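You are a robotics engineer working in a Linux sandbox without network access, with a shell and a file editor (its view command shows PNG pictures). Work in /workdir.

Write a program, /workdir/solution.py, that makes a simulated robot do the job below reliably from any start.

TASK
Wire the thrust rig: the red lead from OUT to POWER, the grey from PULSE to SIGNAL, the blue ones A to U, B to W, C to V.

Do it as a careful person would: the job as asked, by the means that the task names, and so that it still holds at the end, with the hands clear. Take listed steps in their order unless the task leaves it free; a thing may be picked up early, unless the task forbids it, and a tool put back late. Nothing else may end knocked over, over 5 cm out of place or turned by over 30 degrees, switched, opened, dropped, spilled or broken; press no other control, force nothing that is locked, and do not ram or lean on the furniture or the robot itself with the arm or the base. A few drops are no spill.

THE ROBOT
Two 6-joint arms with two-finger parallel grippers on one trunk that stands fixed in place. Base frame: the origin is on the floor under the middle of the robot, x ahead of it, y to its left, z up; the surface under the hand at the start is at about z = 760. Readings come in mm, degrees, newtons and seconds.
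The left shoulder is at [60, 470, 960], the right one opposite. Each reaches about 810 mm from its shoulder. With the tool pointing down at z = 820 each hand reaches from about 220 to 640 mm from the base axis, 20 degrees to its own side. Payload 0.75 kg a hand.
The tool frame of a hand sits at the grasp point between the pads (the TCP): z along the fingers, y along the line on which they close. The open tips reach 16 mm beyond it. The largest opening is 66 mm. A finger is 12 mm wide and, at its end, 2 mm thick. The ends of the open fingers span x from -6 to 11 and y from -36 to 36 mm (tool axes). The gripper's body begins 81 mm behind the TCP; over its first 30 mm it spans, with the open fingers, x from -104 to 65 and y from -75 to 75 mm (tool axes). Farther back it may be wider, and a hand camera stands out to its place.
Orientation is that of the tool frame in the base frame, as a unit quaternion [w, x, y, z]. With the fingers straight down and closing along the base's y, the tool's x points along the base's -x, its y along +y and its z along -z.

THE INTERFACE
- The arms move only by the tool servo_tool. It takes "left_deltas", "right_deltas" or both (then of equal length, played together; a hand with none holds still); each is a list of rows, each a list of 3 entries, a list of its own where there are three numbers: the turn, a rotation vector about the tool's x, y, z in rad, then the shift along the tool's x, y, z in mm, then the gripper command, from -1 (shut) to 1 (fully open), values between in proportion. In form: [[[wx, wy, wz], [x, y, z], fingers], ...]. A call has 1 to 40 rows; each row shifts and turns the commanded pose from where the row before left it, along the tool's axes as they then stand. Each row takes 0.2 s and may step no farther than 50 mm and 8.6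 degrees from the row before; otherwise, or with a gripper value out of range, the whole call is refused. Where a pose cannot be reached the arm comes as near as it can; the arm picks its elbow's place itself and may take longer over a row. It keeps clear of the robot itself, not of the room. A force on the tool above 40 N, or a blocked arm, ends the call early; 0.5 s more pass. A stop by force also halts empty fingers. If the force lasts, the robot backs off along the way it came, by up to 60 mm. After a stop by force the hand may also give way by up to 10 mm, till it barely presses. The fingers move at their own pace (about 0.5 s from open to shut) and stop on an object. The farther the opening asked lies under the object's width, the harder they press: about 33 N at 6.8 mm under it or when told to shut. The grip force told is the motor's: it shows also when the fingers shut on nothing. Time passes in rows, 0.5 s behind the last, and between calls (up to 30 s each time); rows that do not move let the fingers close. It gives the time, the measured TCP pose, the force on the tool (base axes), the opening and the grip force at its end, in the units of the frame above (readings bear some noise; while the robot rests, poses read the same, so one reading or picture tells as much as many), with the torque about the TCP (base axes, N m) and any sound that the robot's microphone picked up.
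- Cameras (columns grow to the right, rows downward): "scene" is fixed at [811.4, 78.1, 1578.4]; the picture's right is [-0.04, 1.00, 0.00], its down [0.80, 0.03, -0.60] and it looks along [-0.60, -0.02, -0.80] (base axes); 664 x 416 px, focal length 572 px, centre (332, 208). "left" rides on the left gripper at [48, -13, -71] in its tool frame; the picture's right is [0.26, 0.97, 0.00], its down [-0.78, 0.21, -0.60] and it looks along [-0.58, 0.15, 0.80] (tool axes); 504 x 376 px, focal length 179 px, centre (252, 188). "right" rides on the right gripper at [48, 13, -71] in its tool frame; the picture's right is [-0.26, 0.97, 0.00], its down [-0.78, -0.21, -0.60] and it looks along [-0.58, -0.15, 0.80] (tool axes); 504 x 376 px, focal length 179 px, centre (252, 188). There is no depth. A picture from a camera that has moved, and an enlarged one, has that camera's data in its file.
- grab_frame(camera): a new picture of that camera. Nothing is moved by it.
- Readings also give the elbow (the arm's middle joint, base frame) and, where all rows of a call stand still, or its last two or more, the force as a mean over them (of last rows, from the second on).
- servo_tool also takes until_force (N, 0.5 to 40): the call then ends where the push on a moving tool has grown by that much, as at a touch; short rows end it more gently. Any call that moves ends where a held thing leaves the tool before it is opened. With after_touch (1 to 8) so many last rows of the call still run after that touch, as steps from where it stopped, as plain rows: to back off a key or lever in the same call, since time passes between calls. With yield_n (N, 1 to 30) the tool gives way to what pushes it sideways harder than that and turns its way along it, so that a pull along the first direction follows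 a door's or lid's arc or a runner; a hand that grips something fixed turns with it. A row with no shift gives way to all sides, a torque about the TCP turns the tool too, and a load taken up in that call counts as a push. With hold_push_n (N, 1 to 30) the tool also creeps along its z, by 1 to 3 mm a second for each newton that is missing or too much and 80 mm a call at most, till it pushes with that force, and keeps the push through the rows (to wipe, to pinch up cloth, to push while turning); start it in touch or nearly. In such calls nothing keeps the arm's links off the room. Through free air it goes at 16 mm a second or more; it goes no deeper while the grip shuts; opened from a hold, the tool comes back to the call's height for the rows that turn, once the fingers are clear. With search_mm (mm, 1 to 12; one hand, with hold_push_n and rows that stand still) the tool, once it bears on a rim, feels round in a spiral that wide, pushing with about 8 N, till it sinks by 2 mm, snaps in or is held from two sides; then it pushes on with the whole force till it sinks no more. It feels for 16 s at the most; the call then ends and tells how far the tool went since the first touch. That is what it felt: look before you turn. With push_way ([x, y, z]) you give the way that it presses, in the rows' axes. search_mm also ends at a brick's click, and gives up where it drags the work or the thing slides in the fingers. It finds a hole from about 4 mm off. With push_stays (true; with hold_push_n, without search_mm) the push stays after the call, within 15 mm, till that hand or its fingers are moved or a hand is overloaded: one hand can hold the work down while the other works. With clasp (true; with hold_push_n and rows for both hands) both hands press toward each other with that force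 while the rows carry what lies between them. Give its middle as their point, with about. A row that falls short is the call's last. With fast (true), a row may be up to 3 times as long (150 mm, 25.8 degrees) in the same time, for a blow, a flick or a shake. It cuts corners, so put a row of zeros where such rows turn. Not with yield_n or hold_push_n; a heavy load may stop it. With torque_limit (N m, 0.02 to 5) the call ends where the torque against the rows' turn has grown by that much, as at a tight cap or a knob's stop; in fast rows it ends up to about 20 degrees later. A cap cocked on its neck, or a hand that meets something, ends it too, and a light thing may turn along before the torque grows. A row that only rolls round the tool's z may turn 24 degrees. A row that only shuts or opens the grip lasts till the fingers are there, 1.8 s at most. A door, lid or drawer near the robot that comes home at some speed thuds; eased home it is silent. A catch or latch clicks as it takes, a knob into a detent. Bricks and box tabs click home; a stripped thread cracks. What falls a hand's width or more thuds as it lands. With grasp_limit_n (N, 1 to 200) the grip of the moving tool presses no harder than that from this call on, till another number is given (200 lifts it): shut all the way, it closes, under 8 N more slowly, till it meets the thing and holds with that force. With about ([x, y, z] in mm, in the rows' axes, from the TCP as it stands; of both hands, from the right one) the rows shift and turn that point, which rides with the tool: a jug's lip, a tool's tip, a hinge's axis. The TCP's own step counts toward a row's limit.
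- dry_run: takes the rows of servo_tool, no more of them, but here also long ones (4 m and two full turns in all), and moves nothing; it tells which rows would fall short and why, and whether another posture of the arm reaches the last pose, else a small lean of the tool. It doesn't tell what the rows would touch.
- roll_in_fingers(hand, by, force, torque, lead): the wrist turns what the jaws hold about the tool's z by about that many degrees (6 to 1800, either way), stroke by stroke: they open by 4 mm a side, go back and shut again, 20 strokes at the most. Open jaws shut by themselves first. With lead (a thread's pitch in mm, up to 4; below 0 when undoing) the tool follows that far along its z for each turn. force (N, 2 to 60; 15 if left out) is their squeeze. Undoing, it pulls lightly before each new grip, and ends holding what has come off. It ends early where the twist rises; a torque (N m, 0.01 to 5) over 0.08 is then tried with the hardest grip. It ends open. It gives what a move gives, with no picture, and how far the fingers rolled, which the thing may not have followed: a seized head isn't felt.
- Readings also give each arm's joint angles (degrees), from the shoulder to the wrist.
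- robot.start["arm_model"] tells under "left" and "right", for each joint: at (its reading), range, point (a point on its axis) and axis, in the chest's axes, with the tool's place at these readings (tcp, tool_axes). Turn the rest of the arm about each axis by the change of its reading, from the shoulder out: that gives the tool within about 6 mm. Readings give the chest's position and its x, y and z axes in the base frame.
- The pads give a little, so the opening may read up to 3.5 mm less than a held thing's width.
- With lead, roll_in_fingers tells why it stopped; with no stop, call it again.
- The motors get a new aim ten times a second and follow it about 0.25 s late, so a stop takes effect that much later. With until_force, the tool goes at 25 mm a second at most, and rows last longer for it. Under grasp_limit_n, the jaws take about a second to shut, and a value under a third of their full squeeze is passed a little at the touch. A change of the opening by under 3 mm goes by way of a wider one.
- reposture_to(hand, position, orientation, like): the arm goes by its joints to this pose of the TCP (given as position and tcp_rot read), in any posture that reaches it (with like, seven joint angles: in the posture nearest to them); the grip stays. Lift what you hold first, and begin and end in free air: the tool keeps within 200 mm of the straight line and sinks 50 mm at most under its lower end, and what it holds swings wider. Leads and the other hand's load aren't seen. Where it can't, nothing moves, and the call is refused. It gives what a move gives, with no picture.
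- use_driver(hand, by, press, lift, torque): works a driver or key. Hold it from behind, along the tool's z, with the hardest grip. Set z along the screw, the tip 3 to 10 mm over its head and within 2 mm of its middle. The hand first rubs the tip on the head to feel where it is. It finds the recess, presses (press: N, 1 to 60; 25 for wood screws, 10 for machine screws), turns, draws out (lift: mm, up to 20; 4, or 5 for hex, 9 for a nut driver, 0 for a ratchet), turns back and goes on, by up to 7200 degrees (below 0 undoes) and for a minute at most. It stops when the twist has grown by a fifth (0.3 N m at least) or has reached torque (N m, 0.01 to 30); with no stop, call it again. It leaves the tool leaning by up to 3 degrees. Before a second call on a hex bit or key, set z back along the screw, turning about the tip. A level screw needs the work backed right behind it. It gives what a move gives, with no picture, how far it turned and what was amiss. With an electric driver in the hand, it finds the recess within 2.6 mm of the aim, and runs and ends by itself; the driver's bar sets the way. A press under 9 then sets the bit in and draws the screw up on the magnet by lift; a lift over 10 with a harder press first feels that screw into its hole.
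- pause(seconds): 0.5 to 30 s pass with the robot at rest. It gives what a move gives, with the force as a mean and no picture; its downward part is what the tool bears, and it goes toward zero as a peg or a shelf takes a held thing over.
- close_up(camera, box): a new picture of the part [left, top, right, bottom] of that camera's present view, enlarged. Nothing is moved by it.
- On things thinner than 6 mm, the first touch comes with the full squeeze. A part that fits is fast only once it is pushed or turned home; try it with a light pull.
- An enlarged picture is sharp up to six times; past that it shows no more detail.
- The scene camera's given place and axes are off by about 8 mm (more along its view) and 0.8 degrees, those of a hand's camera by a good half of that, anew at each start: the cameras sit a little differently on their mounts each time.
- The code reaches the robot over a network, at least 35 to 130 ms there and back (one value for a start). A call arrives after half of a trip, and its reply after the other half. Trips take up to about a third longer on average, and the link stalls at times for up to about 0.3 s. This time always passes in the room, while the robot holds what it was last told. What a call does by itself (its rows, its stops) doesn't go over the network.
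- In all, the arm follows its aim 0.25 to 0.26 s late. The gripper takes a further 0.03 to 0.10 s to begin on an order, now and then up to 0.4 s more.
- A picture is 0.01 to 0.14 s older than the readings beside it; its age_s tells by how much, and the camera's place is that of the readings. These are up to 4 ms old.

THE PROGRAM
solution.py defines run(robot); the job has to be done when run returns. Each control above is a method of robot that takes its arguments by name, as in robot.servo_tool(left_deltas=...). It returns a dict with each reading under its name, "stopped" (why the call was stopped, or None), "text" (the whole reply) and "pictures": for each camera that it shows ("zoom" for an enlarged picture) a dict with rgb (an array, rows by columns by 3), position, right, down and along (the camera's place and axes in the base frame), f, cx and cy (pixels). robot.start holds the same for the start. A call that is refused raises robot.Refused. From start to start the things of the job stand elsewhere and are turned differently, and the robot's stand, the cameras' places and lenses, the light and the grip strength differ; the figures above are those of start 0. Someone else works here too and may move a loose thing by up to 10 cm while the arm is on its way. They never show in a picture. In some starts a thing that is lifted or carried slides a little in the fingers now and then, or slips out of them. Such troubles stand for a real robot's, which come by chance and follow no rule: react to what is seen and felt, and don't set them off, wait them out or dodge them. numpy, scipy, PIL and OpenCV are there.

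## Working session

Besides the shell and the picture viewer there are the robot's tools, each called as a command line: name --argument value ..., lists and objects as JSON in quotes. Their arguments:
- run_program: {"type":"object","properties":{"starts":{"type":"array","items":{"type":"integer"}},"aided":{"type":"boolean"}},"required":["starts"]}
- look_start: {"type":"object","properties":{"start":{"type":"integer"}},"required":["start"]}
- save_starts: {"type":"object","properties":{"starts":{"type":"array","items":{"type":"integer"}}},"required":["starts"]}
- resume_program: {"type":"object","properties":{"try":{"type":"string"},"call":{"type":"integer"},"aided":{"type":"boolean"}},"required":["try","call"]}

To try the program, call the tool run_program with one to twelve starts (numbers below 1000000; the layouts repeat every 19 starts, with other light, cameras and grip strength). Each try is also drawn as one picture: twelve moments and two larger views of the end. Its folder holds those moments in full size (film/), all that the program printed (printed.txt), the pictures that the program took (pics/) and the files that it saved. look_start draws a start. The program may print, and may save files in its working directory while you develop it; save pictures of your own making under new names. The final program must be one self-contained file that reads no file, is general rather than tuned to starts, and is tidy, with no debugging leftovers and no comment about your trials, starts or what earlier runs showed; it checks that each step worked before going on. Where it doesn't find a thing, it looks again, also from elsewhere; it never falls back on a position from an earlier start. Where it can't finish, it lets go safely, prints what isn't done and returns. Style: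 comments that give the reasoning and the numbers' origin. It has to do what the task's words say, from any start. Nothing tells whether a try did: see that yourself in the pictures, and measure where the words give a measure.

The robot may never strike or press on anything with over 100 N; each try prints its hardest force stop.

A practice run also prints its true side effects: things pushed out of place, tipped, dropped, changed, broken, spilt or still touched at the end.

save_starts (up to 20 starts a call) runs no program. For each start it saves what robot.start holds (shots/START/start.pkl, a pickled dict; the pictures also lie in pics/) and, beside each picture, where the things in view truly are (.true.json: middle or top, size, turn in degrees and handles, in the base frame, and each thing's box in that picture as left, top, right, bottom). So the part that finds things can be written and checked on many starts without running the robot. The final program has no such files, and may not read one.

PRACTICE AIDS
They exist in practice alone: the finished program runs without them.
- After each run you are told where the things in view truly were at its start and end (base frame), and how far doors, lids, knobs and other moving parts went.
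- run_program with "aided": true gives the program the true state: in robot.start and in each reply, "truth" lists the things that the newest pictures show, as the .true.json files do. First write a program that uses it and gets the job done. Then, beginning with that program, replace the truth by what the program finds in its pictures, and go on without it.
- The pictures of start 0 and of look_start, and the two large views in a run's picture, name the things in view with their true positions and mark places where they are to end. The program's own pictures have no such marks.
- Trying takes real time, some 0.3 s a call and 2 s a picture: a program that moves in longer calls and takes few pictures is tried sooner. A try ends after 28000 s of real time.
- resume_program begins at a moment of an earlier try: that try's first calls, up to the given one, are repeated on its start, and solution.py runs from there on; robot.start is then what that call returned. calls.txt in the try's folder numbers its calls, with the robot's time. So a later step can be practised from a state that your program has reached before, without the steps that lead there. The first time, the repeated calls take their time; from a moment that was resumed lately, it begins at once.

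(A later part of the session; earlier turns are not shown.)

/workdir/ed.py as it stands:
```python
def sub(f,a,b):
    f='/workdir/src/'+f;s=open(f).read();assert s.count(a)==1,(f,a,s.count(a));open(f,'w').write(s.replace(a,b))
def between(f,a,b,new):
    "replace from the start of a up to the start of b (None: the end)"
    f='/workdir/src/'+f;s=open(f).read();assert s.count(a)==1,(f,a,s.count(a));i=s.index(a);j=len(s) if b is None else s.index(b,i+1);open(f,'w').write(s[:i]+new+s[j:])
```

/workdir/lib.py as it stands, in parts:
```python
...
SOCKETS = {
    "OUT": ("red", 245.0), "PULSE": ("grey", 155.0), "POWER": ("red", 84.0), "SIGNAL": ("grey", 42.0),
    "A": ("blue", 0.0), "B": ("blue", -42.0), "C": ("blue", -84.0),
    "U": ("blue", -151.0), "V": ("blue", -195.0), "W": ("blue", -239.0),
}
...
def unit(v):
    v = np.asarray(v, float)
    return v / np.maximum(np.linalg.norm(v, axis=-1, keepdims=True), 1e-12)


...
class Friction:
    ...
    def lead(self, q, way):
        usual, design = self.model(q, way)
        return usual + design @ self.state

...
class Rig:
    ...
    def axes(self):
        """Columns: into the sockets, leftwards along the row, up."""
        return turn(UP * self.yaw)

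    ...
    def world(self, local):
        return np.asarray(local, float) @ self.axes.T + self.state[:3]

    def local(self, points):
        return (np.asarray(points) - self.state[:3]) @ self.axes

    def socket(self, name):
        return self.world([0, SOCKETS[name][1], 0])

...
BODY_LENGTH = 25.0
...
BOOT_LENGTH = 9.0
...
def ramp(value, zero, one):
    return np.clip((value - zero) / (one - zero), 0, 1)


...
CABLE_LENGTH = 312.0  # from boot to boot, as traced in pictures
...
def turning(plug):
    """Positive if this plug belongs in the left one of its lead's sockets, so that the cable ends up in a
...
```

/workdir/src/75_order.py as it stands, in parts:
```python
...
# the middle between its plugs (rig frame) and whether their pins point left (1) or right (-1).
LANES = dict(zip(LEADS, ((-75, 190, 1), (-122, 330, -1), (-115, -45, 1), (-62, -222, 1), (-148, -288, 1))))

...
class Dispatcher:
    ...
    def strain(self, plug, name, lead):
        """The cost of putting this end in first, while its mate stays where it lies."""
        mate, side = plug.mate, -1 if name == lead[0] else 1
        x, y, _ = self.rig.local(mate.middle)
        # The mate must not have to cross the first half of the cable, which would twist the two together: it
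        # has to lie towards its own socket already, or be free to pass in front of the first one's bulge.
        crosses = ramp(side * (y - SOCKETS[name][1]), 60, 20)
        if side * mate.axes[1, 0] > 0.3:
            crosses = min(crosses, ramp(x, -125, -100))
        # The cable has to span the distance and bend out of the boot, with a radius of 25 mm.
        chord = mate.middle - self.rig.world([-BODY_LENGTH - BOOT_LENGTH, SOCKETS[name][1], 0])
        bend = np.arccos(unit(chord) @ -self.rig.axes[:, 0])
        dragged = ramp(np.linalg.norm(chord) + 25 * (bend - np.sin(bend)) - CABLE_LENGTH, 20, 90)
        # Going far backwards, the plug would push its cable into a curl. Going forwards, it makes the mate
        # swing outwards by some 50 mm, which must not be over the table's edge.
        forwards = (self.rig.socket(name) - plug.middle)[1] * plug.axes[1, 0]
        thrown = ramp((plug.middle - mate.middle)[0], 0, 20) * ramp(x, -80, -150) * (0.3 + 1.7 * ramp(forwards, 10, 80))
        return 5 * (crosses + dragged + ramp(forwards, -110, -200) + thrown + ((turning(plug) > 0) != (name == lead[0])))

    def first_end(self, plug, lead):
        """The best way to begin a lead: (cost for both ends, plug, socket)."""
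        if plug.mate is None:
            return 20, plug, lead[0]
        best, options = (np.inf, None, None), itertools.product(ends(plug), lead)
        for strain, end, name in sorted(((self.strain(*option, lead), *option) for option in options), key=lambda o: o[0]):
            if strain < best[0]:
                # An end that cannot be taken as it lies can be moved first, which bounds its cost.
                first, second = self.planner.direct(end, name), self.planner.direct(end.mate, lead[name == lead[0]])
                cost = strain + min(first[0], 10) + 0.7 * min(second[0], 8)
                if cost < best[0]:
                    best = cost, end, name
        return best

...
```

```bash
cd /workdir && cat src/50_room.py src/60_survey.py src/05_dbg.py
```

```text
# ---------------------------------------------------------------------------------------------------
# The hand's shape and what it must not touch
# ---------------------------------------------------------------------------------------------------

# One hand measured in the other's pictures (tool frame). A finger is a wedge; each row is a section:
# z, its least and greatest x, its thickness. Behind the fingers: their rail, the camera, the housing.
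FINGER = np.array([[-72, -20, 20, 28], [-50, -28, 29, 28], [-32, -22, 20, 25], [-12, -14, 16, 16], [16, -2.6, 9.4, 2]])
HAND_BLOCKS = np.array([[[-38, -75, -100], [30, 75, -73]], [[40, -26, -94], [66, 26, -68]],
                        [[-115, -24, -140], [-40, 24, -95]]])
PAD = np.array([3.0, 0.0, 16.0])  # the middle of the fingers' ends

# The boxes as lowest and highest corners in the rig's frame; then the controller's fins, the load cell,
# the motor, and the back of the table with whatever stands there.
BOXES = np.array([[[0, 205, -40], [68, 285, 30]], [[0, 123, -40], [68, 187, 30]],
                  [[0, -106, -40], [68, 107, 30]], [[0, -264, -40], [68, -125, 30]]], float)
FITTINGS = np.array([[[18, -100, 0], [68, 100, 40]], [[24, -250, 0], [68, -140, 58]],
                     [[20, -252, 0], [68, -205, 92]], [[72, -600, -40], [400, 700, 85]]], float)
PLATFORM = np.array([[[-400, -700, 600], [168, 700, 835]]], float)  # the robot's own, in the base frame
TABLE_FRONT, TABLE_RIGHT = -198.0, -470.0  # its edges in the rig's frame


def finger_section(z):
    """Least x, greatest x and thickness of a finger at these z."""
    return (np.interp(z, FINGER[:, 0], FINGER[:, k]) for k in (1, 2, 3))


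def finger_points(opening, side):
    z = np.r_[np.arange(16, -20, -4), np.linspace(-20, -72, 8)]
    front, back, thick = finger_section(z)
    return np.array([np.column_stack([x, side * (opening / 2 + part * thick), z])
                     for x in np.linspace(front, back, 6) for part in (0, 0.5, 1)]).reshape(-1, 3)


@functools.lru_cache(None)
def hand_points(opening):
    """Points all over the hand, closer together than a plug is thick where they could meet one."""
    blocks = [np.stack(np.meshgrid(*(np.linspace(a, b, int((b - a) / 20) + 2) for a, b in zip(*block))), -1)
              for block in HAND_BLOCKS]
    return np.vstack([finger_points(opening, -1), finger_points(opening, 1)] + [b.reshape(-1, 3) for b in blocks])


def box_distance(points, boxes):
    """From each point to the nearest box; negative inside."""
    beyond = np.maximum(boxes[:, 0] - points[..., None, :], points[..., None, :] - boxes[:, 1])
    return (np.linalg.norm(np.maximum(beyond, 0), axis=-1) + np.minimum(beyond.max(-1), 0)).min(-1)


def behind_fingers(view, margin):
    """A mask of the pixels that the fingers cover, margin mm wider all round at their tips."""
    mask = np.zeros(view.rgb.shape[:2], np.uint8)
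    for side in (-1, 1):
        pixels = view.project(finger_points(view.width, side) @ view.tool.T + view.tcp)
        hull = cv2.convexHull(np.clip(pixels, -9999, 9999).astype(np.int32))
        cv2.fillConvexPoly(mask, hull, 1)
        cv2.polylines(mask, [hull], True, 1, 1 + int(2 * margin * view.f / 100))
    return mask > 0


class Room:
    """The hard things round the work, the plugs that are in included."""

    def __init__(self, rig):
        self.rig = rig
        self.filled = set()

    def seated_boxes(self):
        plug = np.array([[-BODY_LENGTH - BOOT_LENGTH - 3, -7.5, -7.5], [0, 7.5, 7.5]])
        return np.array([plug + [0, SOCKETS[name][1], 0] for name in self.filled]).reshape(-1, 2, 3)

    def distance(self, points):
        boxes = np.vstack([BOXES, FITTINGS, self.seated_boxes()])
        return np.minimum(box_distance(self.rig.local(points), boxes), box_distance(points, PLATFORM))

    def clearance(self, tcp, tool, opening):
        """The hand's distance from them; behind the fingers, also from what may lie on the table."""
        local = hand_points(round(opening))
        points = local @ tool.T + tcp
        return min(self.distance(points).min(), points[local[:, 2] < -60, 2].min() - self.rig.table - 18)
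# ---------------------------------------------------------------------------------------------------
# The leads on the table, from several views
# ---------------------------------------------------------------------------------------------------

COLOURS = ("red", "grey", "blue")
PLUG_COUNT = {"red": 2, "grey": 2, "blue": 6}
CABLE_RADIUS = 1.9
CABLE_LENGTH = 312.0  # from boot to boot, as traced in pictures

# The space in front of and beside the boxes, cut into cells (rig frame).
GRID_CORNER = np.array([-250.0, -490.0, -SOCKET_HEIGHT - 3.5])
GRID_CELL = np.array([2.0, 2.0, 2.5])
GRID_SHAPE = (160, 530, 34)


def pixel_values(image, pixels):
    return ndimage.map_coordinates(image, pixels.T[::-1], order=1, output=np.float32)


def behind_boxes(eye, points):
    """Which points (rig frame) one of the boxes hides from the eye."""
    with np.errstate(divide="ignore", invalid="ignore"):
        crossings = (BOXES + [[-2], [2]] - eye) / (points - eye)[:, None, None]
    enters, leaves = crossings.min(2).max(2), crossings.max(2).min(2)
    return ((enters < leaves) & (enters < 1)).any(1)


def carve(rig, views):
    """For each colour, how surely each cell holds a lead: all views that see the cell have to agree. That
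    removes glare and whatever else only looks like a lead from one side."""
    pictures = []
    for view in views:
        free = ~behind_fingers(view, 2.0)
        red, grey, blue = (likeness(view.rgb, colour) * free for colour in COLOURS)
        # The varnish's sheen is greyish too, but stays warmer than a lead until its red channel is full;
        # what is that white speaks neither for grey nor against it.
        r, _, b = np.moveaxis(view.rgb.astype(np.float32), -1, 0)
        grey *= ramp((b + 8) / (r + 8), 0.78, 0.88)
        white = grey * ramp(r, 243, 251)
        # Beyond the table's edge all is grey; there only what is thin and brighter than its ground counts.
        level = cv2.blur(r, (2, 2))
        thin = ramp(cv2.morphologyEx(level, cv2.MORPH_TOPHAT, np.ones((11, 11))) / (level + 8), 0.1, 0.2)
        picture = np.dstack([red, grey - white, blue, free, thin, white]).astype(np.float32)
        pictures.append(np.maximum(picture, 0.5 * cv2.dilate(picture, np.ones((3, 3)))))  # poses are a pixel off
    count = np.zeros(GRID_SHAPE, np.float32)
    for view, picture in zip(views, pictures):
        lens = np.array([[view.f, 0, view.centre[0]], [0, view.f, view.centre[1]], [0, 0, 1]]) @ view.axes.T
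        any_colour = picture[..., :3].max(2)
        for level in range(GRID_SHAPE[2]):
            corner = rig.world(GRID_CORNER + GRID_CELL * [0, 0, level]) - view.place
            to_picture = lens @ np.column_stack([rig.axes[:, 1] * GRID_CELL[1], rig.axes[:, 0] * GRID_CELL[0], corner])
            count[..., level] += cv2.warpPerspective(any_colour, to_picture, GRID_SHAPE[1::-1],
                                                     flags=cv2.INTER_LINEAR | cv2.WARP_INVERSE_MAP)
    cells = np.argwhere(count > 1.0)
    cells = cells[box_distance(GRID_CORNER + cells * GRID_CELL, BOXES) > 2]
    local = GRID_CORNER + cells * GRID_CELL
    points = rig.world(local)
    yes, no = np.zeros((3, len(cells))), np.zeros((3, len(cells)))
    for view, picture in zip(views, pictures):
        pixels = view.project(points)
        *likes, seen, thin, white = (pixel_values(picture[..., k], pixels) for k in range(6))
        likes[1] *= np.maximum(thin, local[:, 0] > TABLE_FRONT + 0.6 * (local[:, 2] + SOCKET_HEIGHT))
        weight = ramp(np.linalg.norm(points - view.place, axis=1), 560, 480)
        beside = local[:, 0] > -2
        weight[beside] *= ~behind_boxes(rig.local(view.place), local[beside])
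        yes += weight * likes
        no += weight * (seen - np.maximum(likes, 0.8 * np.max(likes, 0)))  # another lead may lie in front
        no[1] -= 0.9 * weight * np.minimum(white, seen - likes[1])
    # Grey cannot be told from the boxes' tops, nor from the motor's stand.
    yes[1] *= (box_distance(local * [1, 1, 0], BOXES) > 4) & (box_distance(local, BOXES[3:]) > 30) & (local[:, 1] > -300)
    volumes = np.zeros((3,) + GRID_SHAPE, np.float32)
    volumes[(slice(None),) + tuple(cells.T)] = ramp(yes / (yes + no + 1e-6), 0.55, 0.9) * ramp(yes, 1.2, 2.0)
    return dict(zip(COLOURS, volumes))


def centre_points(volume):
    """Points about 3 mm apart along the middle of whatever fills the volume (rig frame), and which of them
    are sure. The faint ones, where the views disagree by a little, only serve to bridge gaps."""
    blur = (0.7, 0.7, 1.2)
    smooth = ndimage.gaussian_filter(volume, blur, mode="constant")
    ridge = (smooth > 0.06) & (smooth >= ndimage.maximum_filter(smooth, (1, 1, 5)))
    cells = np.argwhere(ridge & (smooth > 0.8 * ndimage.maximum_filter(smooth, (3, 3, 5))))
    cells = cells[np.argsort(-smooth[tuple(cells.T)])]
    around = np.array(list(itertools.product((-1, 0, 1), (-1, 0, 1), range(-2, 3))))
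    near = np.clip(cells[:, None] + around, 0, np.array(GRID_SHAPE) - 1)
    weights = smooth[tuple(np.moveaxis(near, -1, 0))] ** 2
    points = GRID_CORNER + GRID_CELL * (near * weights[..., None]).sum(1) / weights.sum(1, keepdims=True)
    kept = np.ones(len(points), bool)
    for k, crowd in enumerate(cKDTree(points * [1, 1, 0.5]).query_ball_point(points * [1, 1, 0.5], 2.4)):
        if kept[k]:
            kept[crowd] = False
            kept[k] = True
    return points[kept], smooth[tuple(cells[kept].T)] > 0.25


def plug_pattern():
    """Places round a level plug's middle, with weights: for the body and the boot, against what is round."""
    parts = ((1.0, (-10, -6, -2, 2, 6, 10), (-4.5, 0, 4.5)), (0.2, (-15, -17), (-2, 0, 2)),
             (0.3, (-22, -26, -30, -34, -38), (0,)), (-0.25, (-10, -5, 0, 5, 10), (-9.5, 9.5)),
             (-0.15, (-18, -22), (-7, 7)), (-0.25, (16, 19), (-5, -3, 3, 5)), (-0.2, (22, 26, 30, 34, 38), (0,)))
    return np.array([(x, y, 0, weight / len(xs) / len(ys)) for weight, xs, ys in parts for x in xs for y in ys])


def plug_guesses(volume):
    """Middles (rig frame) and headings of what is as thick as a plug and shaped like one, best first."""
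    cells = np.argwhere(ndimage.uniform_filter(volume, (5, 5, 1)) > 0.7)
    cells = cells[(cells[:, 2] >= 4) & (cells[:, 2] % 2 == 0)]  # level 4 is the middle of a lying plug
    pattern, headings = plug_pattern(), np.arange(36) * 10 * DEG
    scores = np.zeros((len(cells), len(headings)))
    for k, heading in enumerate(headings):
        places = cells[:, None] + pattern[:, :3] @ turn(UP * heading).T / GRID_CELL
        scores[:, k] = ndimage.map_coordinates(volume, places.T, order=1).T @ pattern[:, 3] - 0.006 * cells[:, 2]
    middles, best, guesses = GRID_CORNER + cells * GRID_CELL, scores.max(1), []
    while len(guesses) < 12 and len(best) and best.max() > 0.85:
        k = best.argmax()
        guesses.append((middles[k], headings[scores[k].argmax()], best[k]))
        offsets = np.abs((middles - middles[k]) @ turn(UP * guesses[-1][1]))
        best[(offsets[:, 0] < 22) & (offsets[:, 1] < 11) & (offsets[:, 2] < 21)] = 0
    return guesses


def trace_cables(points, sure, plugs):
    """The smoothest way along the points from each plug's boot to each other's: {(i, j): (cost, path)};
    (i, i) is as much of a plug's cable as can be followed safely. The search runs over links between points,
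    so that it can charge for the bend from link to link and go straight on where cables cross."""
    ends = np.array([plug.at(-BODY_LENGTH - np.array([1.0, BOOT_LENGTH])) for plug in plugs]).reshape(-1, 3)
    nodes = np.vstack([ends, points])
    flat = nodes * [1, 1, 0.6]  # heights are less sure than places
    tree = cKDTree(flat)
    links = tree.query_pairs(26.0, output_type="ndarray")
    links = links[((links >= len(ends)) | (links % 2 == 1)).all(1)]
    links = links[np.linalg.norm(flat[links[:, 0]] - flat[links[:, 1]], axis=1) > 5]
    links = np.vstack([np.arange(len(ends)).reshape(-1, 2), links])
    lengths = np.linalg.norm(flat[links[:, 0]] - flat[links[:, 1]], axis=1)
    along = np.linspace(flat[links[:, 0]], flat[links[:, 1]], 7)[1:-1]
    astray = sum(share * ramp(near.query(along)[0], 1.8, 3.2).mean(0)
                 for share, near in ((0.75, tree), (0.25, cKDTree(flat[np.r_[[True] * len(ends), sure]]))))
    astray[:len(plugs)] = 0
    costs = lengths * (0.01 + 0.8 * astray) + 0.4 * np.maximum(lengths - 11, 0)
    reverse = len(links)
    links, costs = np.vstack([links, links[:, ::-1]]), np.tile(costs, 2)
    ways = unit(flat[links[:, 1]] - flat[links[:, 0]])
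    leaves, reaches = (sparse.csr_matrix((np.ones(len(links)), (np.arange(len(links)), links[:, k])),
                                         shape=(len(links), len(nodes))) for k in (0, 1))
    before, after = (reaches @ leaves.T).nonzero()
    bends = np.arccos(np.clip((ways[before] * ways[after]).sum(1), -1, 1))
    gentle = bends < 75 * DEG
    graph = sparse.csr_matrix(((costs[after] + 12 * bends ** 2)[gentle], (before[gentle], after[gentle])),
                              shape=(len(links),) * 2)
    totals, previous = csgraph.dijkstra(graph, indices=np.arange(len(plugs)), return_predecessors=True)
    spans = np.linalg.norm(nodes[links[:, 1]] - nodes[links[:, 0]], axis=1)
    runs = np.tile(spans, (len(plugs), 1)) * (previous >= 0)  # from the boot to each link's end, by doubling
    back = np.where(previous >= 0, previous, np.arange(len(links)))
    for _ in range(7):
        runs, back = runs + np.take_along_axis(runs, back, 1), np.take_along_axis(back, back, 1)

    def way_to(i, link):
        path = [nodes[links[link, 1]]]
        while previous[i, link] >= 0:
            path.append(nodes[links[link, 0]])
            link = previous[i, link]
        return np.array(path[::-1])

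    traces, opposite = {}, np.roll(np.arange(len(links)), reverse)
    for i in range(len(plugs)):
        traces[i, i] = 0, way_to(i, np.argmax(np.where((totals[i] < 25) & (runs[i] < CABLE_LENGTH), runs[i], -1)))
    # Where a cable touches itself the smoothest way is a short cut. So the ways from both ends may meet in
    # any link, and their sum has to be as long as a cable.
    for i, j in itertools.combinations(range(len(plugs)), 2):
        excess = runs[i] + runs[j, opposite] - spans - CABLE_LENGTH
        through = totals[i] + totals[j, opposite] + 25 * np.log1p((excess / 15) ** 2)
        link = through.argmin()
        if through[link] < np.inf:
            path = np.vstack([way_to(i, link), way_to(j, opposite[link])[-3::-1]])
            traces[i, j], traces[j, i] = (through[link], path), (through[link], path[::-1])
    return traces


def path_lengths(path):
    return np.r_[0, np.cumsum(np.linalg.norm(np.diff(path, axis=0), axis=1))]


def pairings(items):
    """All ways to pair the items off; of an odd number, one stays single."""
    if len(items) < 2:
        return [[]]
    ways = [[(items[0], mate)] + rest for mate in items[1:] for rest in pairings([k for k in items[1:] if k != mate])]
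    return ways + (pairings(items[1:]) if len(items) % 2 else [])


def resample(path, along=None):
    """The points at these distances along a path; by default one every 3 mm."""
    lengths = path_lengths(path)
    along = np.linspace(0, lengths[-1], int(lengths[-1] / 3) + 1) if along is None else along
    return np.stack([np.interp(along, lengths, path[:, k]) for k in range(3)], -1)


class Survey:
    """What lies where. plugs: all that were found, each with its socket, its mate and its cable's path as
    far as it has them. points: places along all cables."""

    def __init__(self, rig, views, filled):
        self.rig, self.views, self.plugs = rig, views, []
        self.clouds = {}  # DBG
        masks = {view: behind_fingers(view, 2.0) for view in views}
        self.hidden = lambda view, points: ((pixel_values(masks[view], view.project(points)) > 0)
                                            | behind_boxes(rig.local(view.place), rig.local(points) - [3, 0, 0]))
        points = []
        for colour, volume in carve(rig, views).items():
            plugs = self.find_plugs(colour, volume, filled)
            cloud, sure = centre_points(volume)
            cloud = rig.world(cloud)
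            self.clouds[colour] = cloud[sure]  # DBG
            cable = np.all([plug.distance(cloud) > 2 for plug in plugs] + [np.ones_like(sure)], 0)
            if plugs:
                self.pair(plugs, cloud[cable], sure[cable])
            cloud = cloud[cable & sure]
            points += [plug.cable for k, plug in enumerate(plugs) if plug.mate not in plugs[:k]]
            # The cloud has phantoms between parallel cables, so it counts only if the traces are not complete.
            if sum(plug.traced for plug in plugs) < PLUG_COUNT[colour]:
                points.append(cloud[cKDTree(np.vstack(points + [np.zeros(3)])).query(cloud)[0] > 5])
            self.plugs += plugs
        self.points = np.vstack(points)

    def fit(self, guess, spread):
        views = sorted(self.views, key=lambda view: np.linalg.norm(view.place - guess.middle))[:5]
        return fit_plug(guess, views, spread, (3, 2, 2, 1.5, 1.5), self.hidden)

    def find_plugs(self, colour, volume, filled):
        rig, plugs = self.rig, []
        for name in (name for name in SOCKETS if name in filled and SOCKETS[name][0] == colour):
            core = np.array([[x, SOCKETS[name][1] + y, 0] for x in (-6, -10, -14, -18, -22) for y in (-4, 0, 4)])
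            share = ndimage.map_coordinates(volume, ((core - GRID_CORNER) / GRID_CELL).T, order=1).mean()
            if share > 0.3:
                plugs.append(Plug(colour, rig.socket(name), rig.axes, share))
                plugs[-1].socket = name
        loose = []
        for middle, heading, score in plug_guesses(volume):
            plug = self.fit(lying_plug(colour, rig.world(middle), heading + rig.yaw), [3, 3, 4, 5, 8, 10])
            if plug.support < 0.5:  # a metal pin can pass for a grey cable
                flipped = self.fit(lying_plug(colour, plug.middle, plug.heading + np.pi), [3, 3, 4, 5, 8, 10])
                plug = flipped if flipped.support > plug.support + 0.15 else plug
            support = plug.support
            if plug.middle[2] < rig.table + BODY_HALF + 2 and np.abs(plug.axes[2, :2]).max() < 9 * DEG:
                # As good as flat on the table, which is surer than what the pictures say of height and tilt.
                plug = lying_plug(colour, np.r_[plug.middle[:2], rig.table + BODY_HALF], plug.heading)
            plug.support = support
            plug.score = score  # DBG
            loose.append(plug)
        for plug in sorted(loose, key=lambda plug: -plug.support):
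            if plug.support > 0.3 and all(np.linalg.norm(plug.middle - other.middle) > 11 for other in plugs):
                plugs.append(plug)
        self.rejected = getattr(self, "rejected", []) + [p for p in loose if p not in plugs[:PLUG_COUNT[colour]]]  # DBG
        return plugs[:PLUG_COUNT[colour]]

    def pair(self, plugs, points, sure):
        """Which plugs share a cable: the pairing whose traces are smooth, as long as a cable, and leave no
        cable over. Plugs that were put in as a pair are taken to be one unless the pictures clearly object."""
        traces = trace_cables(points, sure, plugs)

        def cost(pairing):
            total, gaps = 0.0, np.full(len(points), np.inf)
            for i, j in pairing:
                total -= 100 * ((plugs[i].socket, plugs[j].socket) in LEADS)
                if (i, j) not in traces:
                    total += 200
                    continue
                bends, path = traces[i, j]
                total += min(bends, 200)
                gaps = np.minimum(gaps, cKDTree(path).query(points)[0])
            return total + 0.5 * (gaps[sure] > 9).sum()

        ranked = sorted(pairings(list(range(len(plugs)))), key=cost)
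        self.margin = cost(ranked[1]) - cost(ranked[0]) if len(ranked) > 1 else np.inf  # DBG
        mates = dict(ranked[0] + [pair[::-1] for pair in ranked[0]])
        for k, plug in enumerate(plugs):
            plug.mate = plugs[mates[k]] if k in mates else None
            bends, path = traces.get((k, mates.get(k)), (np.inf, None))
            plug.traced = bends < 200 and abs(path_lengths(path)[-1] - CABLE_LENGTH) < 35
            plug.cable = resample(path if plug.traced else traces[k, k][1])
            plug.bends = traces.get((k, mates.get(k)), [0])[0]  # DBG
import pickle, time, os
import numpy as np
np.set_printoptions(precision=2, suppress=True, linewidth=200)
LOG = []
RADII = []
PIN_STATS = []
KEEP = {}
STATE = {"calls": 0, "clock": 0}
def log(level, *a):
    LOG.append((level, "[%d %.0fs] " % (STATE["calls"], STATE["clock"]) + " ".join("%.2f" % x if isinstance(x, float) else str(x) for x in a)))
def log_reply(r, short):
    STATE["clock"] = r["clock"]
    extra = {k: v for k, v in r.items() if not k.startswith(("left_", "right_", "chest")) and k not in ("clock", "text", "pictures", "truth", "stopped", "stops so far") and "allow" not in k}
    if short or extra: log(1, "REPLY", r["stopped"], extra)
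class Spy:
    def __init__(s, robot): s.r = robot; s.start = robot.start; s.Refused = robot.Refused
    def __getattr__(s, n):
        f = getattr(s.r, n)
        def g(**k):
            o = f(**k); STATE["calls"] += 1
            if o.get("truth") and o.get("pictures"): STATE["truth"] = o["truth"]
            return o
        return g
def plain(o):
    if type(o).__name__ == "View":
        return dict(VIEW=1, side=o.arm.side, jpg=cv2.imencode(".jpg", o.rgb, [cv2.IMWRITE_JPEG_QUALITY, 97, cv2.IMWRITE_JPEG_SAMPLING_FACTOR, cv2.IMWRITE_JPEG_SAMPLING_FACTOR_444])[1], **{k: v for k, v in o.__dict__.items() if k in ("nominal_f", "centre", "width", "q", "tcp", "tool", "place", "axes", "f")})
    if type(o).__name__ == "Plug": return dict(PLUG=1, **{k: plain(v) for k, v in o.__dict__.items() if k != 'mate'})
    if isinstance(o, dict): return {k: plain(v) for k, v in o.items()}
    if isinstance(o, (list, tuple)): return [plain(v) for v in o]
    if isinstance(o, np.ndarray): return o.copy()
    return o
def keep(tag, **k):
    KEEP.setdefault(tag, []).append(plain(dict(k, call=STATE["calls"], truth=STATE.get("truth"))))
def flush():
    open("log.txt", "w").write("\n".join("%d %s" % l for l in LOG))
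    pickle.dump(KEEP, open("keep.pkl", "wb"))
```

View /workdir/start0/pics/000_scene.png

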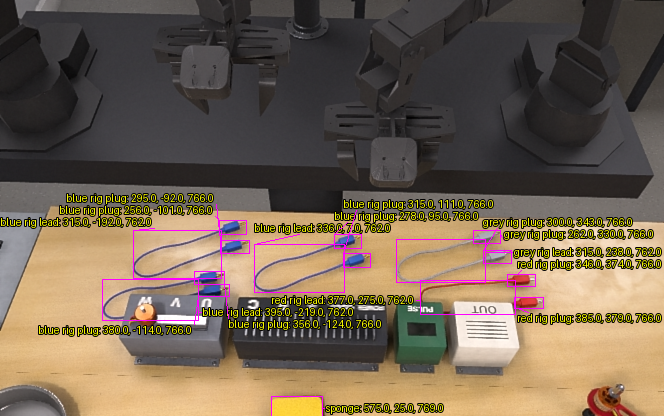

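```bash
cd /workdir && cat lg.py sv.py mkres.py; python3 lg.py '017_start2[78]' | cut -c1-250
```

```text
"""lg.py run-glob : terse event log"""
import sys,re,glob
for d in sorted(sum([glob.glob('runs/'+a) for a in sys.argv[1:]],[])):
    o=[]
    for l in open(d+'/log.txt'):
        m=re.match(r'0 \[(\d+) (\d+)s\] (.*)',l)
        if not m:continue
        c,t,s=m.groups();w=s.split()
        xy=lambda:'(%d,%d)'%tuple(float(x) for x in re.search(r'\[([^\]]*)\]',s).group(1).split()[:2])
        cost=lambda:('' if float(w[w.index('cost')+1])<0.9 else 'c%.0f'%float(w[w.index('cost')+1]))
        if w[0] in('TOW','LAY','HAUL'):o.append('%s:%s-%s%s'%(c,w[0].lower(),w[1],cost()))
        elif w[0]=='PLUG':o.append('%s:%s%s%s'%(c,w[1],xy(),cost()))
        elif w[0]=='SEATED':o[-1]+='+'+('' if w[2]=='0' else 'try'+w[2])
        elif w[0]=='HARD':o.append('%s:HARD-%s%s%s'%(c,w[1],xy(),'/'.join('%.0f'%float(x) for x in s.split(']')[1].split()[:3])))
        elif w[0]=='TROUBLE':
            x=s[8:].replace('a move ended early: ','').replace('the force on the tool passed its limit','FORCE').replace('is not to be seen','unseen').replace('it is not clear which plug is meant for','unclear').replace('stopped in ','')[:44]
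            x=re.sub(r' at 40.*','',x)
            if o and o[-1].rstrip('*').endswith(x+'>'):o[-1]+='*'
            else:o.append('<%s %s>'%(c,x))
        elif w[0] in('SURVEY','DUE','calibrated','first','width','cable'):pass
        elif w[0]=='real':o.append('END %ss real %d'%(t,float(w[1])))
        else:o.append('{%s %s}'%(c,s[:60]))
    print(d[5:],' '.join(o),'\n')
"""sv.py [raw] [y=a,b] run call... : plan pictures of the surveys that precede these calls"""
import sys
from viz import *
from multiprocessing import Pool
A=sys.argv[1:];raw=A[0]=='raw';A=A[raw:];Y=(500,-490)
if A[0].startswith('y='):Y=eval(A[0][2:]);A=A[1:]
jobs=[]
for a in A:
    if 'start' in a:jobs.append((a,[]))
    else:jobs[-1][1].append(int(a))
def one(j):
    run,calls=j;K,arms,rig=scene('runs/'+run);ims=[]
    for a in calls:
        s=[s for s in K['survey'] if s['call']<=a][-1]
        for v in s['views']:v.locate()
        if raw:ims+=[v.rgb[::-1,::-1,::-1] for v in s['views']];continue
        S=Survey(rig,s['views'],s['filled']);im=np.ascontiguousarray(plan(S)[:,500-Y[0]:500-Y[1]]);cv2.putText(im,run.split('start')[1]+' %d'%s['call'],(4,20),0,.6,(0,255,0),2);ims.append(im)
        if os.environ.get('V'):print(a,'m%.0f'%S.margin,' '.join('%s%s(%d,%d)%.2f/L%d/%d'%(p.colour[0],p.socket or '',*rig.local(p.middle)[:2],p.support,path_lengths(p.cable)[-1],p.bends) for p in S.plugs),'REJ',*['%s(%d,%d,%d)%.2f'%(p.colour[0],*rig.local(p.middle)+[0,0,35],p.support) for p in S.rejected])
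    return ims
with Pool(2) as p:ims=sum(p.map(one,jobs,1),[])
n=1 if len(ims)<4 and Y[0]-Y[1]>900 else min(len(ims),2000//ims[0].shape[1],int(os.environ.get('C',9)))
while len(ims)%n:ims.append(ims[0]*0)
cv2.imwrite('v/m.png',np.vstack([np.hstack(ims[k:k+n]) for k in range(0,len(ims),n)]))
"""mkres.py RUN CALL body.py : builds solution.py that resumes RUN at CALL with its calibration; body.py defines go(job)"""
import sys,pickle,base64,subprocess,zlib,numpy as np
run,call,body=sys.argv[1:4]
K=pickle.load(open('runs/%s/keep.pkl'%run,'rb'));st=K['start']
st={k:v for k,v in st.items() if k not in('text','truth')}
st['pictures']={k:dict(v,rgb=np.zeros_like(v['rgb'])) for k,v in st['pictures'].items()}
e=[e for e in K['end'] if e['call']<=int(call)+30][-1];f=[s for s in K['survey'] if s['call']<=int(call)+30][-1]['filled']
blob=base64.b64encode(zlib.compress(pickle.dumps((st,e['rig'],e['errors'],f)))).decode()
open('exp/_res.py','w').write('''
import base64,zlib
def run(robot):
    st,state,errors,filled=pickle.loads(zlib.decompress(base64.b64decode("%s")))
    robot.start=st;KEEP['start']=st;STATE['calls']=%s
    job=Job(robot);job.rig.state=state;job.room.filled=set(filled)
    for a in job.arms:a.errors=errors[a.side];a.opening=6.0
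    job.body.servo({a.side+"_deltas":[a.row(a.q,a.q)] for a in job.arms})
    for a in job.arms:a.aim=a.q.copy()
    job.find_rig=lambda:None;job.calibrate=lambda arm:None
    go(job)
def film(job):
    r=job.body.robot.close_up(camera="scene",box=[130,40,610,300])
    keep("film",rgb=np.array(r["pictures"]["zoom"]["rgb"],np.uint8))
'''%(blob,call)+open(body).read())
subprocess.run(['python3','build.py','exp/_res.py'])
017_start27 82:lay-PULSE 119:tow-OUT 155:tow-B 191:tow-C 227:OUT(-93,168)+ 270:POWER(-52,168)+ 313:SIGNAL(-161,339)+try2 380:HARD-PULSE(-90,254)5/3/3 380:PULSE(-90,254)c5+ 423:tow-C 454:U(-39,-32)c3+ 498:A(-87,-48) <519 row 10 (right hand): FORCE> 54

017_start28 82:tow-C 118:tow-B 154:tow-A 190:lay-PULSE 227:tow-OUT 263:OUT(-98,139)+ 306:POWER(-57,148)+ 349:SIGNAL(-160,338)+try2 418:HARD-PULSE(-89,252)5/3/3 451:PULSE(-114,210)c4+ 496:A(-141,-49)+ 540:U(-57,-67)c1+ 584:B(-92,-227)c1 <659 row 8 (ri
```

```bash
cd /workdir && python3 lg.py '017*'
```

```text
017_start27 82:lay-PULSE 119:tow-OUT 155:tow-B 191:tow-C 227:OUT(-93,168)+ 270:POWER(-52,168)+ 313:SIGNAL(-161,339)+try2 380:HARD-PULSE(-90,254)5/3/3 380:PULSE(-90,254)c5+ 423:tow-C 454:U(-39,-32)c3+ 498:A(-87,-48) <519 row 10 (right hand): FORCE> 549:A(-21,-3)c3+ 593:B(-87,-227)+ <637 a blue plug unseen> 662:W(-23,-205)+ <706 a blue plug unseen> 731:HARD-V(-214,-304)inf/inf/3 761:C(-155,-177)+ 806:HARD-V(-83,-160)10/10/7 836:V(-121,-237)+ END 1165s real 2789 

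017_start28 82:tow-C 118:tow-B 154:tow-A 190:lay-PULSE 227:tow-OUT 263:OUT(-98,139)+ 306:POWER(-57,148)+ 349:SIGNAL(-160,338)+try2 418:HARD-PULSE(-89,252)5/3/3 451:PULSE(-114,210)c4+ 496:A(-141,-49)+ 540:U(-57,-67)c1+ 584:B(-92,-227)c1 <659 row 8 (right hand): FORCE> 688:W(-54,-195)+ <731 a blue plug unseen> 756:B(-66,-24)c2+ <799 a blue plug unseen> <824 no loose lead for C and V is to be seen>**** {919 GIVEN UP [('C', 'V')]} END 1079s real 2808 

017_start29 82:tow-C 118:tow-B 154:tow-A 190:lay-PULSE 227:tow-OUT 263:OUT(-105,188)+ 306:POWER(-38,193)+ 349:SIGNAL(-159,354)+ 392:PULSE(-105,241)c2+ 436:A(-146,-47)+ 480:U(-64,-73)+ 523:B(-94,-243)+ 568:HARD-W(-49,-137)8/8/11 568:W(-49,-137)c8+ 611:C(-169,-287)+ 656:V(-78,-258)+ END 893s real 2049 

017_start30 82:lay-PULSE 119:tow-B 155:tow-Cc2 191:tow-A 227:tow-OUT 263:OUT(-105,182)+ 306:POWER(-47,174)+ 349:SIGNAL(-147,337)+ 392:PULSE(-92,250)c3+ 436:U(-77,-48)+ 479:A(-135,-36)+ 524:B(-137,-292)c2+ 569:W(-25,-201)+ 613:C(-200,-266) <647 row 11 (right hand): FORCE> 677:V(-130,-186)c1+ 720:C(-14,-84)+ END 1003s real 2285 

017_start31 82:lay-PULSE 119:tow-C 155:tow-OUT 191:tow-B 227:OUT(-115,185)+ 270:POWER(-49,178)+ 313:SIGNAL(-149,335)+ 358:PULSE(-92,255)c2+try2 426:lay-Ac2 458:tow-A 489:A(-123,-99)+ 533:U(-24,-29)c3+ <577 a blue plug unseen> 602:tow-B 633:B(-101,-250)+ <676 a blue plug unseen> 701:W(-23,-187)c3+ <745 a blue plug unseen> 770:tow-C <801 a blue plug unseen> 826:C(-98,-303)+try1 <880 a blue plug unseen> <905 unclear V> 930:V(-18,-58)c3 <932 the blue plug is not where it was> <952 unclear V>* 1002:V(-18,-58) <1004 the blue plug is not where it was> {1004 GIVEN UP [('C', 'V')]} END 1269s real 3169 

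017_start32 82:tow-C 118:tow-B 154:tow-A 190:lay-PULSE 227:tow-OUT 263:tow-OUT 299:POWER(-103,75)+ 342:HARD-OUT(-23,80)inf/inf/4 372:OUT(-53,195)+ 416:SIGNAL(-163,341) <437 row 11 (left hand): FORCE> 467:PULSE(-90,261)+ 511:SIGNAL(-20,40) <558 row 10 (left hand): FORCE> 588:SIGNAL(-22,40)+ 632:A(-139,-51)+ 675:U(-66,-70)+ 719:B(-93,-246)c3+ 764:HARD-W(-32,-189)5/6/7 764:W(-32,-189)c5+ 809:C(-188,-287)+ 854:HARD-V(-77,-207)8/9/7 854:V(-77,-207)c8+ END 1138s real 2928 

017_start33 <82 a red plug unseen> 107:lay-PULSE 144:tow-B 180:tow-C <216 a red plug unseen> 241:tow-A 277:HARD-OUT(-20,313)42/8/inf 315:HARD-OUT(-67,249)4/1/3 353:tow-OUTc2 389:HARD-POWER(-135,124)19/2/3 427:lay-OUT <438 the left arm does not reach [435.  12. 826.]> 463:POWER(-94,108)+ 507:OUT(-89,112)+try1 563:SIGNAL(-162,342)+ 608:PULSE(-92,252)+try1 664:A(-144,-74) <685 row 10 (right hand): FORCE> 715:U(-79,-68)+ 759:A(-59,-14) <780 row 10 (right hand): FORCE> 810:A(-21,6)c2+try1 866:B(-89,-225) <887 row 8 (right hand): FORCE> 916:lay-Cc1 <924 row 18 (right hand): the held thing left the> 952:lay-C <961 the fingers closed to 0.0 mm, which is not o> 981:W(-115,-165)c2+ <1026 a blue plug unseen> 1051:B(-93,-50)+ <1095 a blue plug unseen> <1120 no loose lead for C and V is to be seen>**** {1215 GIVEN UP [('C', 'V')]} END 1401s real 3633 

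017_start34 82:tow-C 118:tow-B 154:tow-A 190:lay-PULSE 227:tow-OUT 263:OUT(-126,155)c1+ 306:POWER(-64,183)+ 350:SIGNAL(-140,372)+ 394:PULSE(-118,246)c3+ 437:U(-93,-42)+ 481:A(-149,-33)+try3 562:B(-78,-222) <649 the plug does not go into B> 678:tow-C <709 a blue plug unseen> 734:B(-116,-112) <820 the plug does not go into B> 849:tow-C <880 a blue plug unseen> 905:lay-B 937:W(-41,-235)c3+ 980:B(-128,-171)c2 <1067 the plug does not go into B> 1096:B(-85,-42)+ 1140:C(-161,-249)c1+try1 1195:V(-90,-294)+try4 END 1515s real 4044 

017_start35 82:tow-C 118:tow-B 154:lay-PULSE 191:tow-A 227:POWER(-31,203)c2+ 271:OUT(-79,205)+ 314:SIGNAL(-159,341)+ 358:PULSE(-93,256)c1+ 401:A(-143,-52) <422 row 10 (left hand): FORCE> 452:A(-22,0)+ 497:U(-49,-70)+ 542:B(-86,-225)+ <586 a blue plug unseen> 611:W(-25,-202)c1+ <654 a blue plug unseen> 679:tow-C <710 a blue plug unseen> 735:HARD-C(-214,-334)inf/inf/4 765:C(-126,-241)+ 810:V(-52,-208)c2 <864 row 9 (right hand): FORCE> 893:V(-66,-195)c3+ END 1141s real 2816 

017_start36 82:lay-PULSE 119:tow-C 155:tow-OUT 191:tow-B 227:OUT(-100,166)+ 270:POWER(-66,179)+ 313:SIGNAL(-164,341)+ 357:HARD-PULSE(-88,259)7/3/3 390:PULSE(-99,219)c3+ 434:U(-31,-26)c2+ 477:A(-86,-36)+ 521:B(-86,-227)+ <565 a blue plug unseen> 590:W(-25,-203)+ <633 a blue plug unseen> 658:C(-212,-263)+try1 714:HARD-V(-69,-120)19/8/3 {744 LOST W} 744:W(-179,-285)+ 789:HARD-V(-118,-193)5/5/2 819:V(-141,-208)c2+ END 1079s real 2671 
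```

```bash
cd /workdir && time C=4 python3 sv.py y=10,-490 017_start29 523 568 611 656 017_start35 542 611 654 735 017_start32 719 764 809 854 017_start30 524 569 613 677
```

```text
real	1m23.302s
user	1m59.112s
sys	0m6.590s
```

View /workdir/v/m.png

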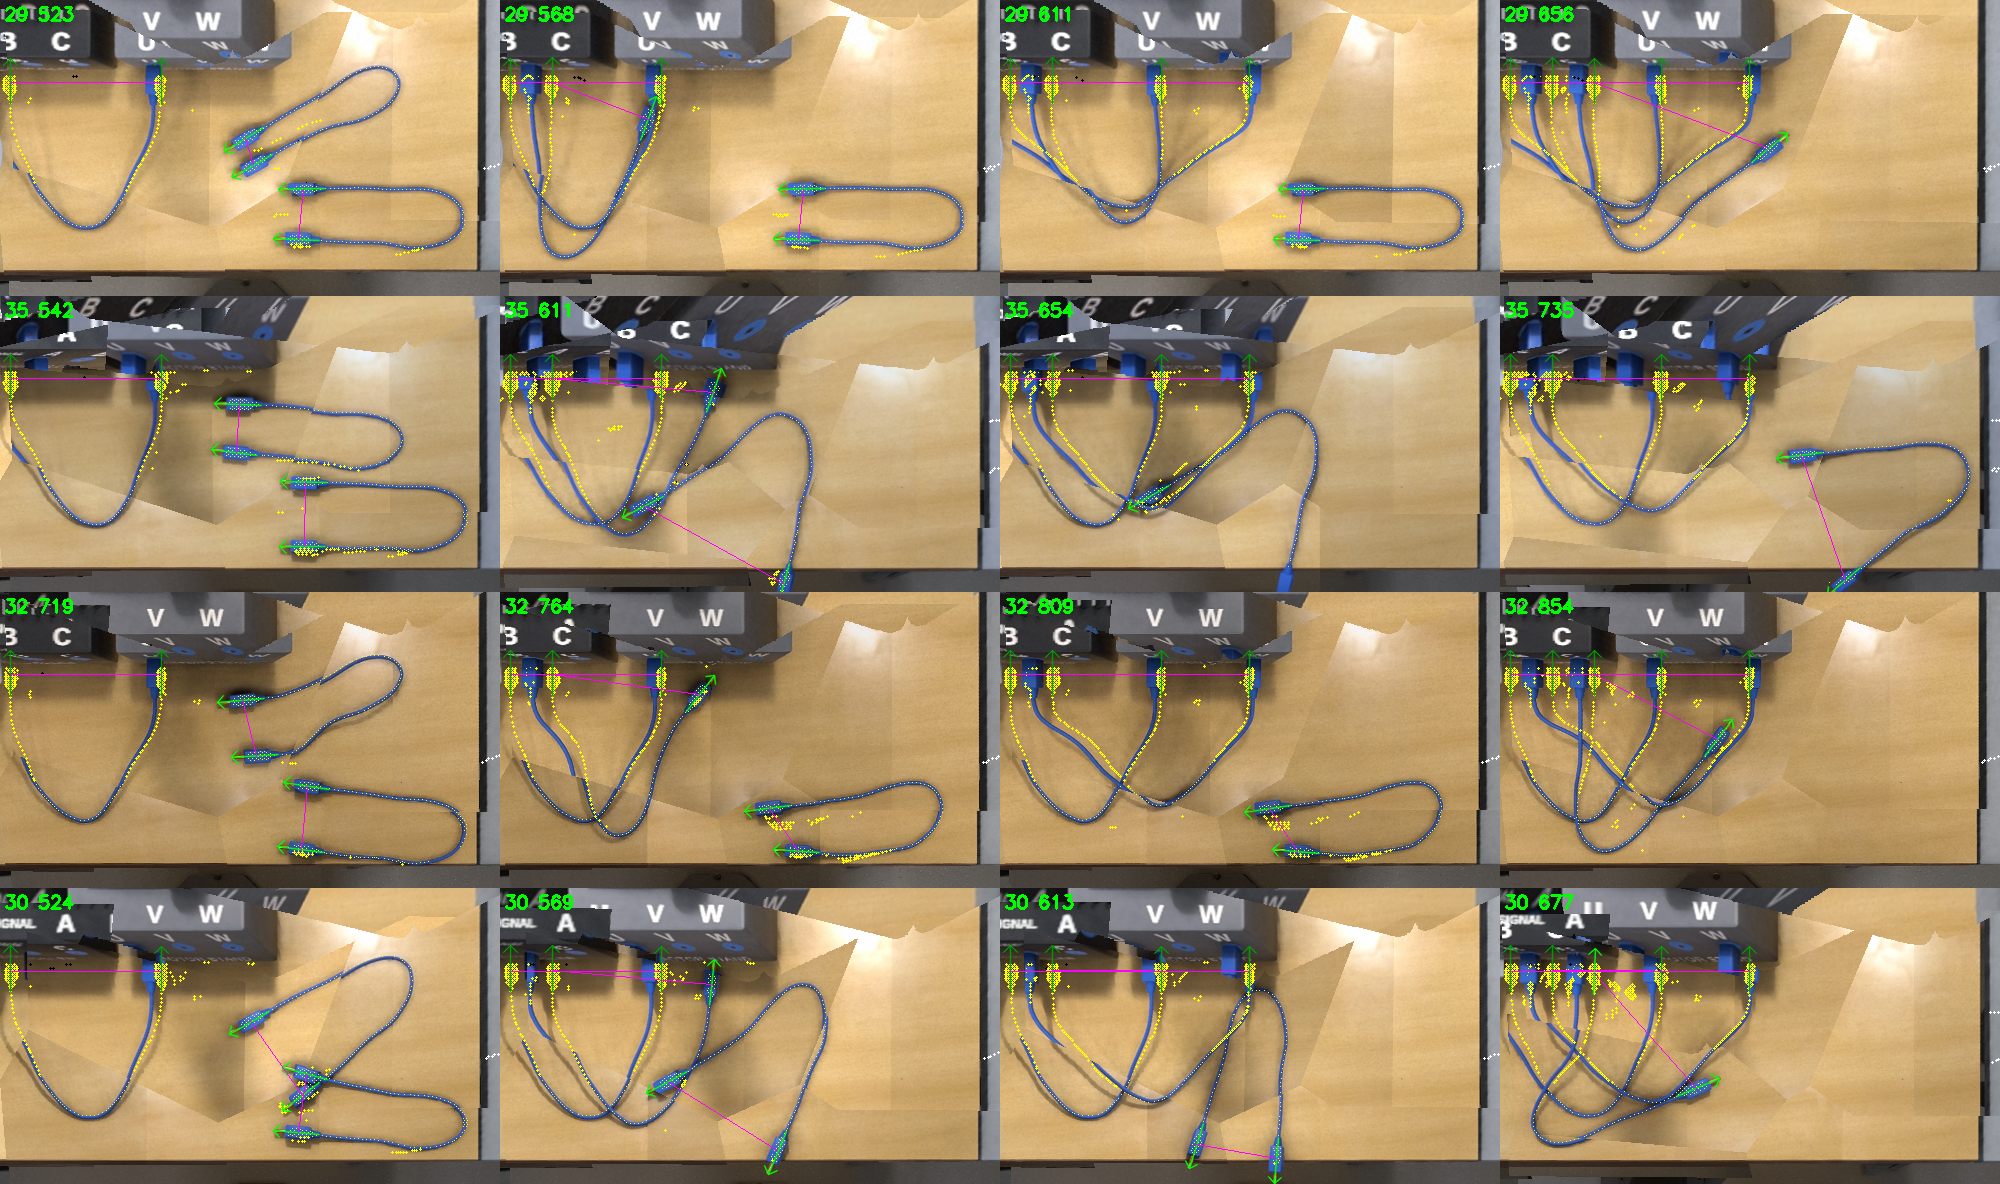

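```bash
cd /workdir && cat ed.py build.py pl.py && python3 - <<'E'
from ed import *
sub('75_order.py',"(-115, -45, 1), (-62, -222, 1), (-148, -288, 1))","(-115, -40, 1), (-142, -272, 1), (-56, -296, 1))")
between('75_order.py',"        x, y, _ = self.rig.local(mate.middle)\n        # The mate must not","    def first_end",'''        # Pulling a plug forwards turns the hairpin round: the mate swings outwards by up to 50 mm, which must
        # bring it neither over the table's edge nor against the boxes.
        forwards = (self.rig.socket(name) - plug.middle)[1] * plug.axes[1, 0]
        x, y, _ = self.rig.local(mate.middle)
        in_front = ramp((plug.middle - mate.middle)[0], -10, 10)
        x += (1 - 2 * in_front) * 50 * ramp(forwards, 30, 120)
        thrown = in_front * (0.3 * ramp(x, -80, -150) + 1.7 * ramp(x, -160, -195)) + 1.5 * ramp(x, -25, 0)
        # The mate must not have to cross the first half of the cable, which would twist the two together: it
        # has to lie towards its own socket already, or be free to pass in front of the first one's bulge.
        crosses = ramp(side * (y - SOCKETS[name][1]), 60, 20)
        if side * mate.axes[1, 0] > 0.3:
            crosses = min(crosses, ramp(x, -125, -100) * ramp(forwards, 90, 40))
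        # The cable has to span the distance and bend out of the boot, with a radius of 25 mm.
        chord = mate.middle - self.rig.world([-BODY_LENGTH - BOOT_LENGTH, SOCKETS[name][1], 0])
        bend = np.arccos(unit(chord) @ -self.rig.axes[:, 0])
        dragged = ramp(np.linalg.norm(chord) + 25 * (bend - np.sin(bend)) - CABLE_LENGTH, 20, 90)
        # Going far backwards, the plug would push its cable into a curl.
        curled = ramp(forwards, -110, -200)
        return 5 * (thrown + crosses + dragged + curled + ((turning(plug) > 0) != (name == lead[0])))

''')
E
grep -n "def first_end" -B3 -A3 src/75_order.py; grep -n "seat(" src/*.py
```

```text
def sub(f,a,b):
    f='/workdir/src/'+f;s=open(f).read();assert s.count(a)==1,(f,a,s.count(a));open(f,'w').write(s.replace(a,b))
def between(f,a,b,new):
    "replace from the start of a up to the start of b (None: the end)"
    f='/workdir/src/'+f;s=open(f).read();assert s.count(a)==1,(f,a,s.count(a));i=s.index(a);j=len(s) if b is None else s.index(b,i+1);open(f,'w').write(s[:i]+new+s[j:])
"""build.py dbg|final|<exp file>: concatenates src/ into solution.py (and lib.py for offline use)."""
import sys,glob,re
mode=sys.argv[1]
parts=[open(f).read().rstrip()+'\n' for f in sorted(glob.glob('src/*.py')) if 'dbg' not in f]
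code='\n\n'.join(parts);dbg=open('src/05_dbg.py').read()
open('lib.py','w').write(dbg+code+'''
def revive(o,arms):
    if isinstance(o,dict):
        if 'VIEW' in o:
            v=View.__new__(View);v.__dict__.update(o);v.arm=arms[o['side']];v.rgb=cv2.imdecode(o['jpg'],1);return v
        if 'PLUG' in o:
            v=Plug.__new__(Plug);v.__dict__.update({k:revive(x,arms) for k,x in o.items()});return v
        return {k:revive(x,arms) for k,x in o.items()}
    if isinstance(o,list):return [revive(x,arms) for x in o]
    return o
def load(run):
    K=pickle.load(open(run+'/keep.pkl','rb'));st=K.pop('start');arms={s:Arm(st,s) for s in('left','right')}
    return revive(K,arms),arms
''')
if mode=='final':
    code=''.join(l for l in code.splitlines(True) if not l.rstrip().endswith('# DBG'))
else:
    if mode!='dbg':code+='\n\n'+open(mode).read()
    code=dbg+code+'''
_run=run
def run(robot):
    KEEP['start']={k:v for k,v in robot.start.items()};t=time.time();c=time.process_time()
    try:_run(Spy(robot))
    except Exception:
        import traceback;log(0,traceback.format_exc());print(traceback.format_exc()[-900:])
    finally:log(0,'real',time.time()-t,'cpu',time.process_time()-c);flush()
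'''
open('solution.py','w').write(code)
"""pl.py run call ... : what the dispatcher would do after these surveys (call 0: the first)"""
import sys
from viz import *
for a in sys.argv[1:]:
    if 'start' in a:K,arms,rig=scene('runs/'+a);run=a;continue
    s=([s for s in K['survey'] if s['call']<=int(a)] or K['survey'][:1])[-1]
    for v in s['views']:v.locate()
    S=Survey(rig,s['views'],s.get('filled',[]));t1=time.time();room=Room(rig);room.filled=set(s.get('filled',[]));P=Planner(room,S,[]);D=Dispatcher(P,LEADS,collections.Counter());m=D.next_to_move();t=time.time()-t1
    o=[]
    for l,p in D.roles.items():
        c,arm,g,path=D.move(p,l);mid=rig.local(np.mean([e.middle for e in ends(p)],0))
        o.append('%s%s(%d,%d)%s%s%.1f'%('' if D.ready(p,l) else '*',l[0][0],*mid[:2],'' if p.traced else '?','-' if path is None else 'T' if len(path)==6 else 'L',c))
    f=D.first_end(D.roles[D.waiting[0]],D.waiting[0])
    print(run,'%.0fs'%t,*o,'->',m and m[0][0],'first %.1f %s'%(f[0],f[2]))
81-        curled = ramp(forwards, -110, -200)
82-        return 5 * (thrown + crosses + dragged + curled + ((turning(plug) > 0) != (name == lead[0])))
83-
84:    def first_end(self, plug, lead):
85-        """The best way to begin a lead: (cost for both ends, plug, socket)."""
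86-        if plug.mate is None:
87-            return 20, plug, lead[0]
src/70_plan.py:122:    def seat(self, arm, name, pitch):
src/70_plan.py:140:                seat = self.seat(arm, name, grasp.pitch)
src/70_plan.py:185:            if not any(self.seat(arm, target, later.pitch) and later.joints(arm) is not None for arm in self.rig.arms):
```

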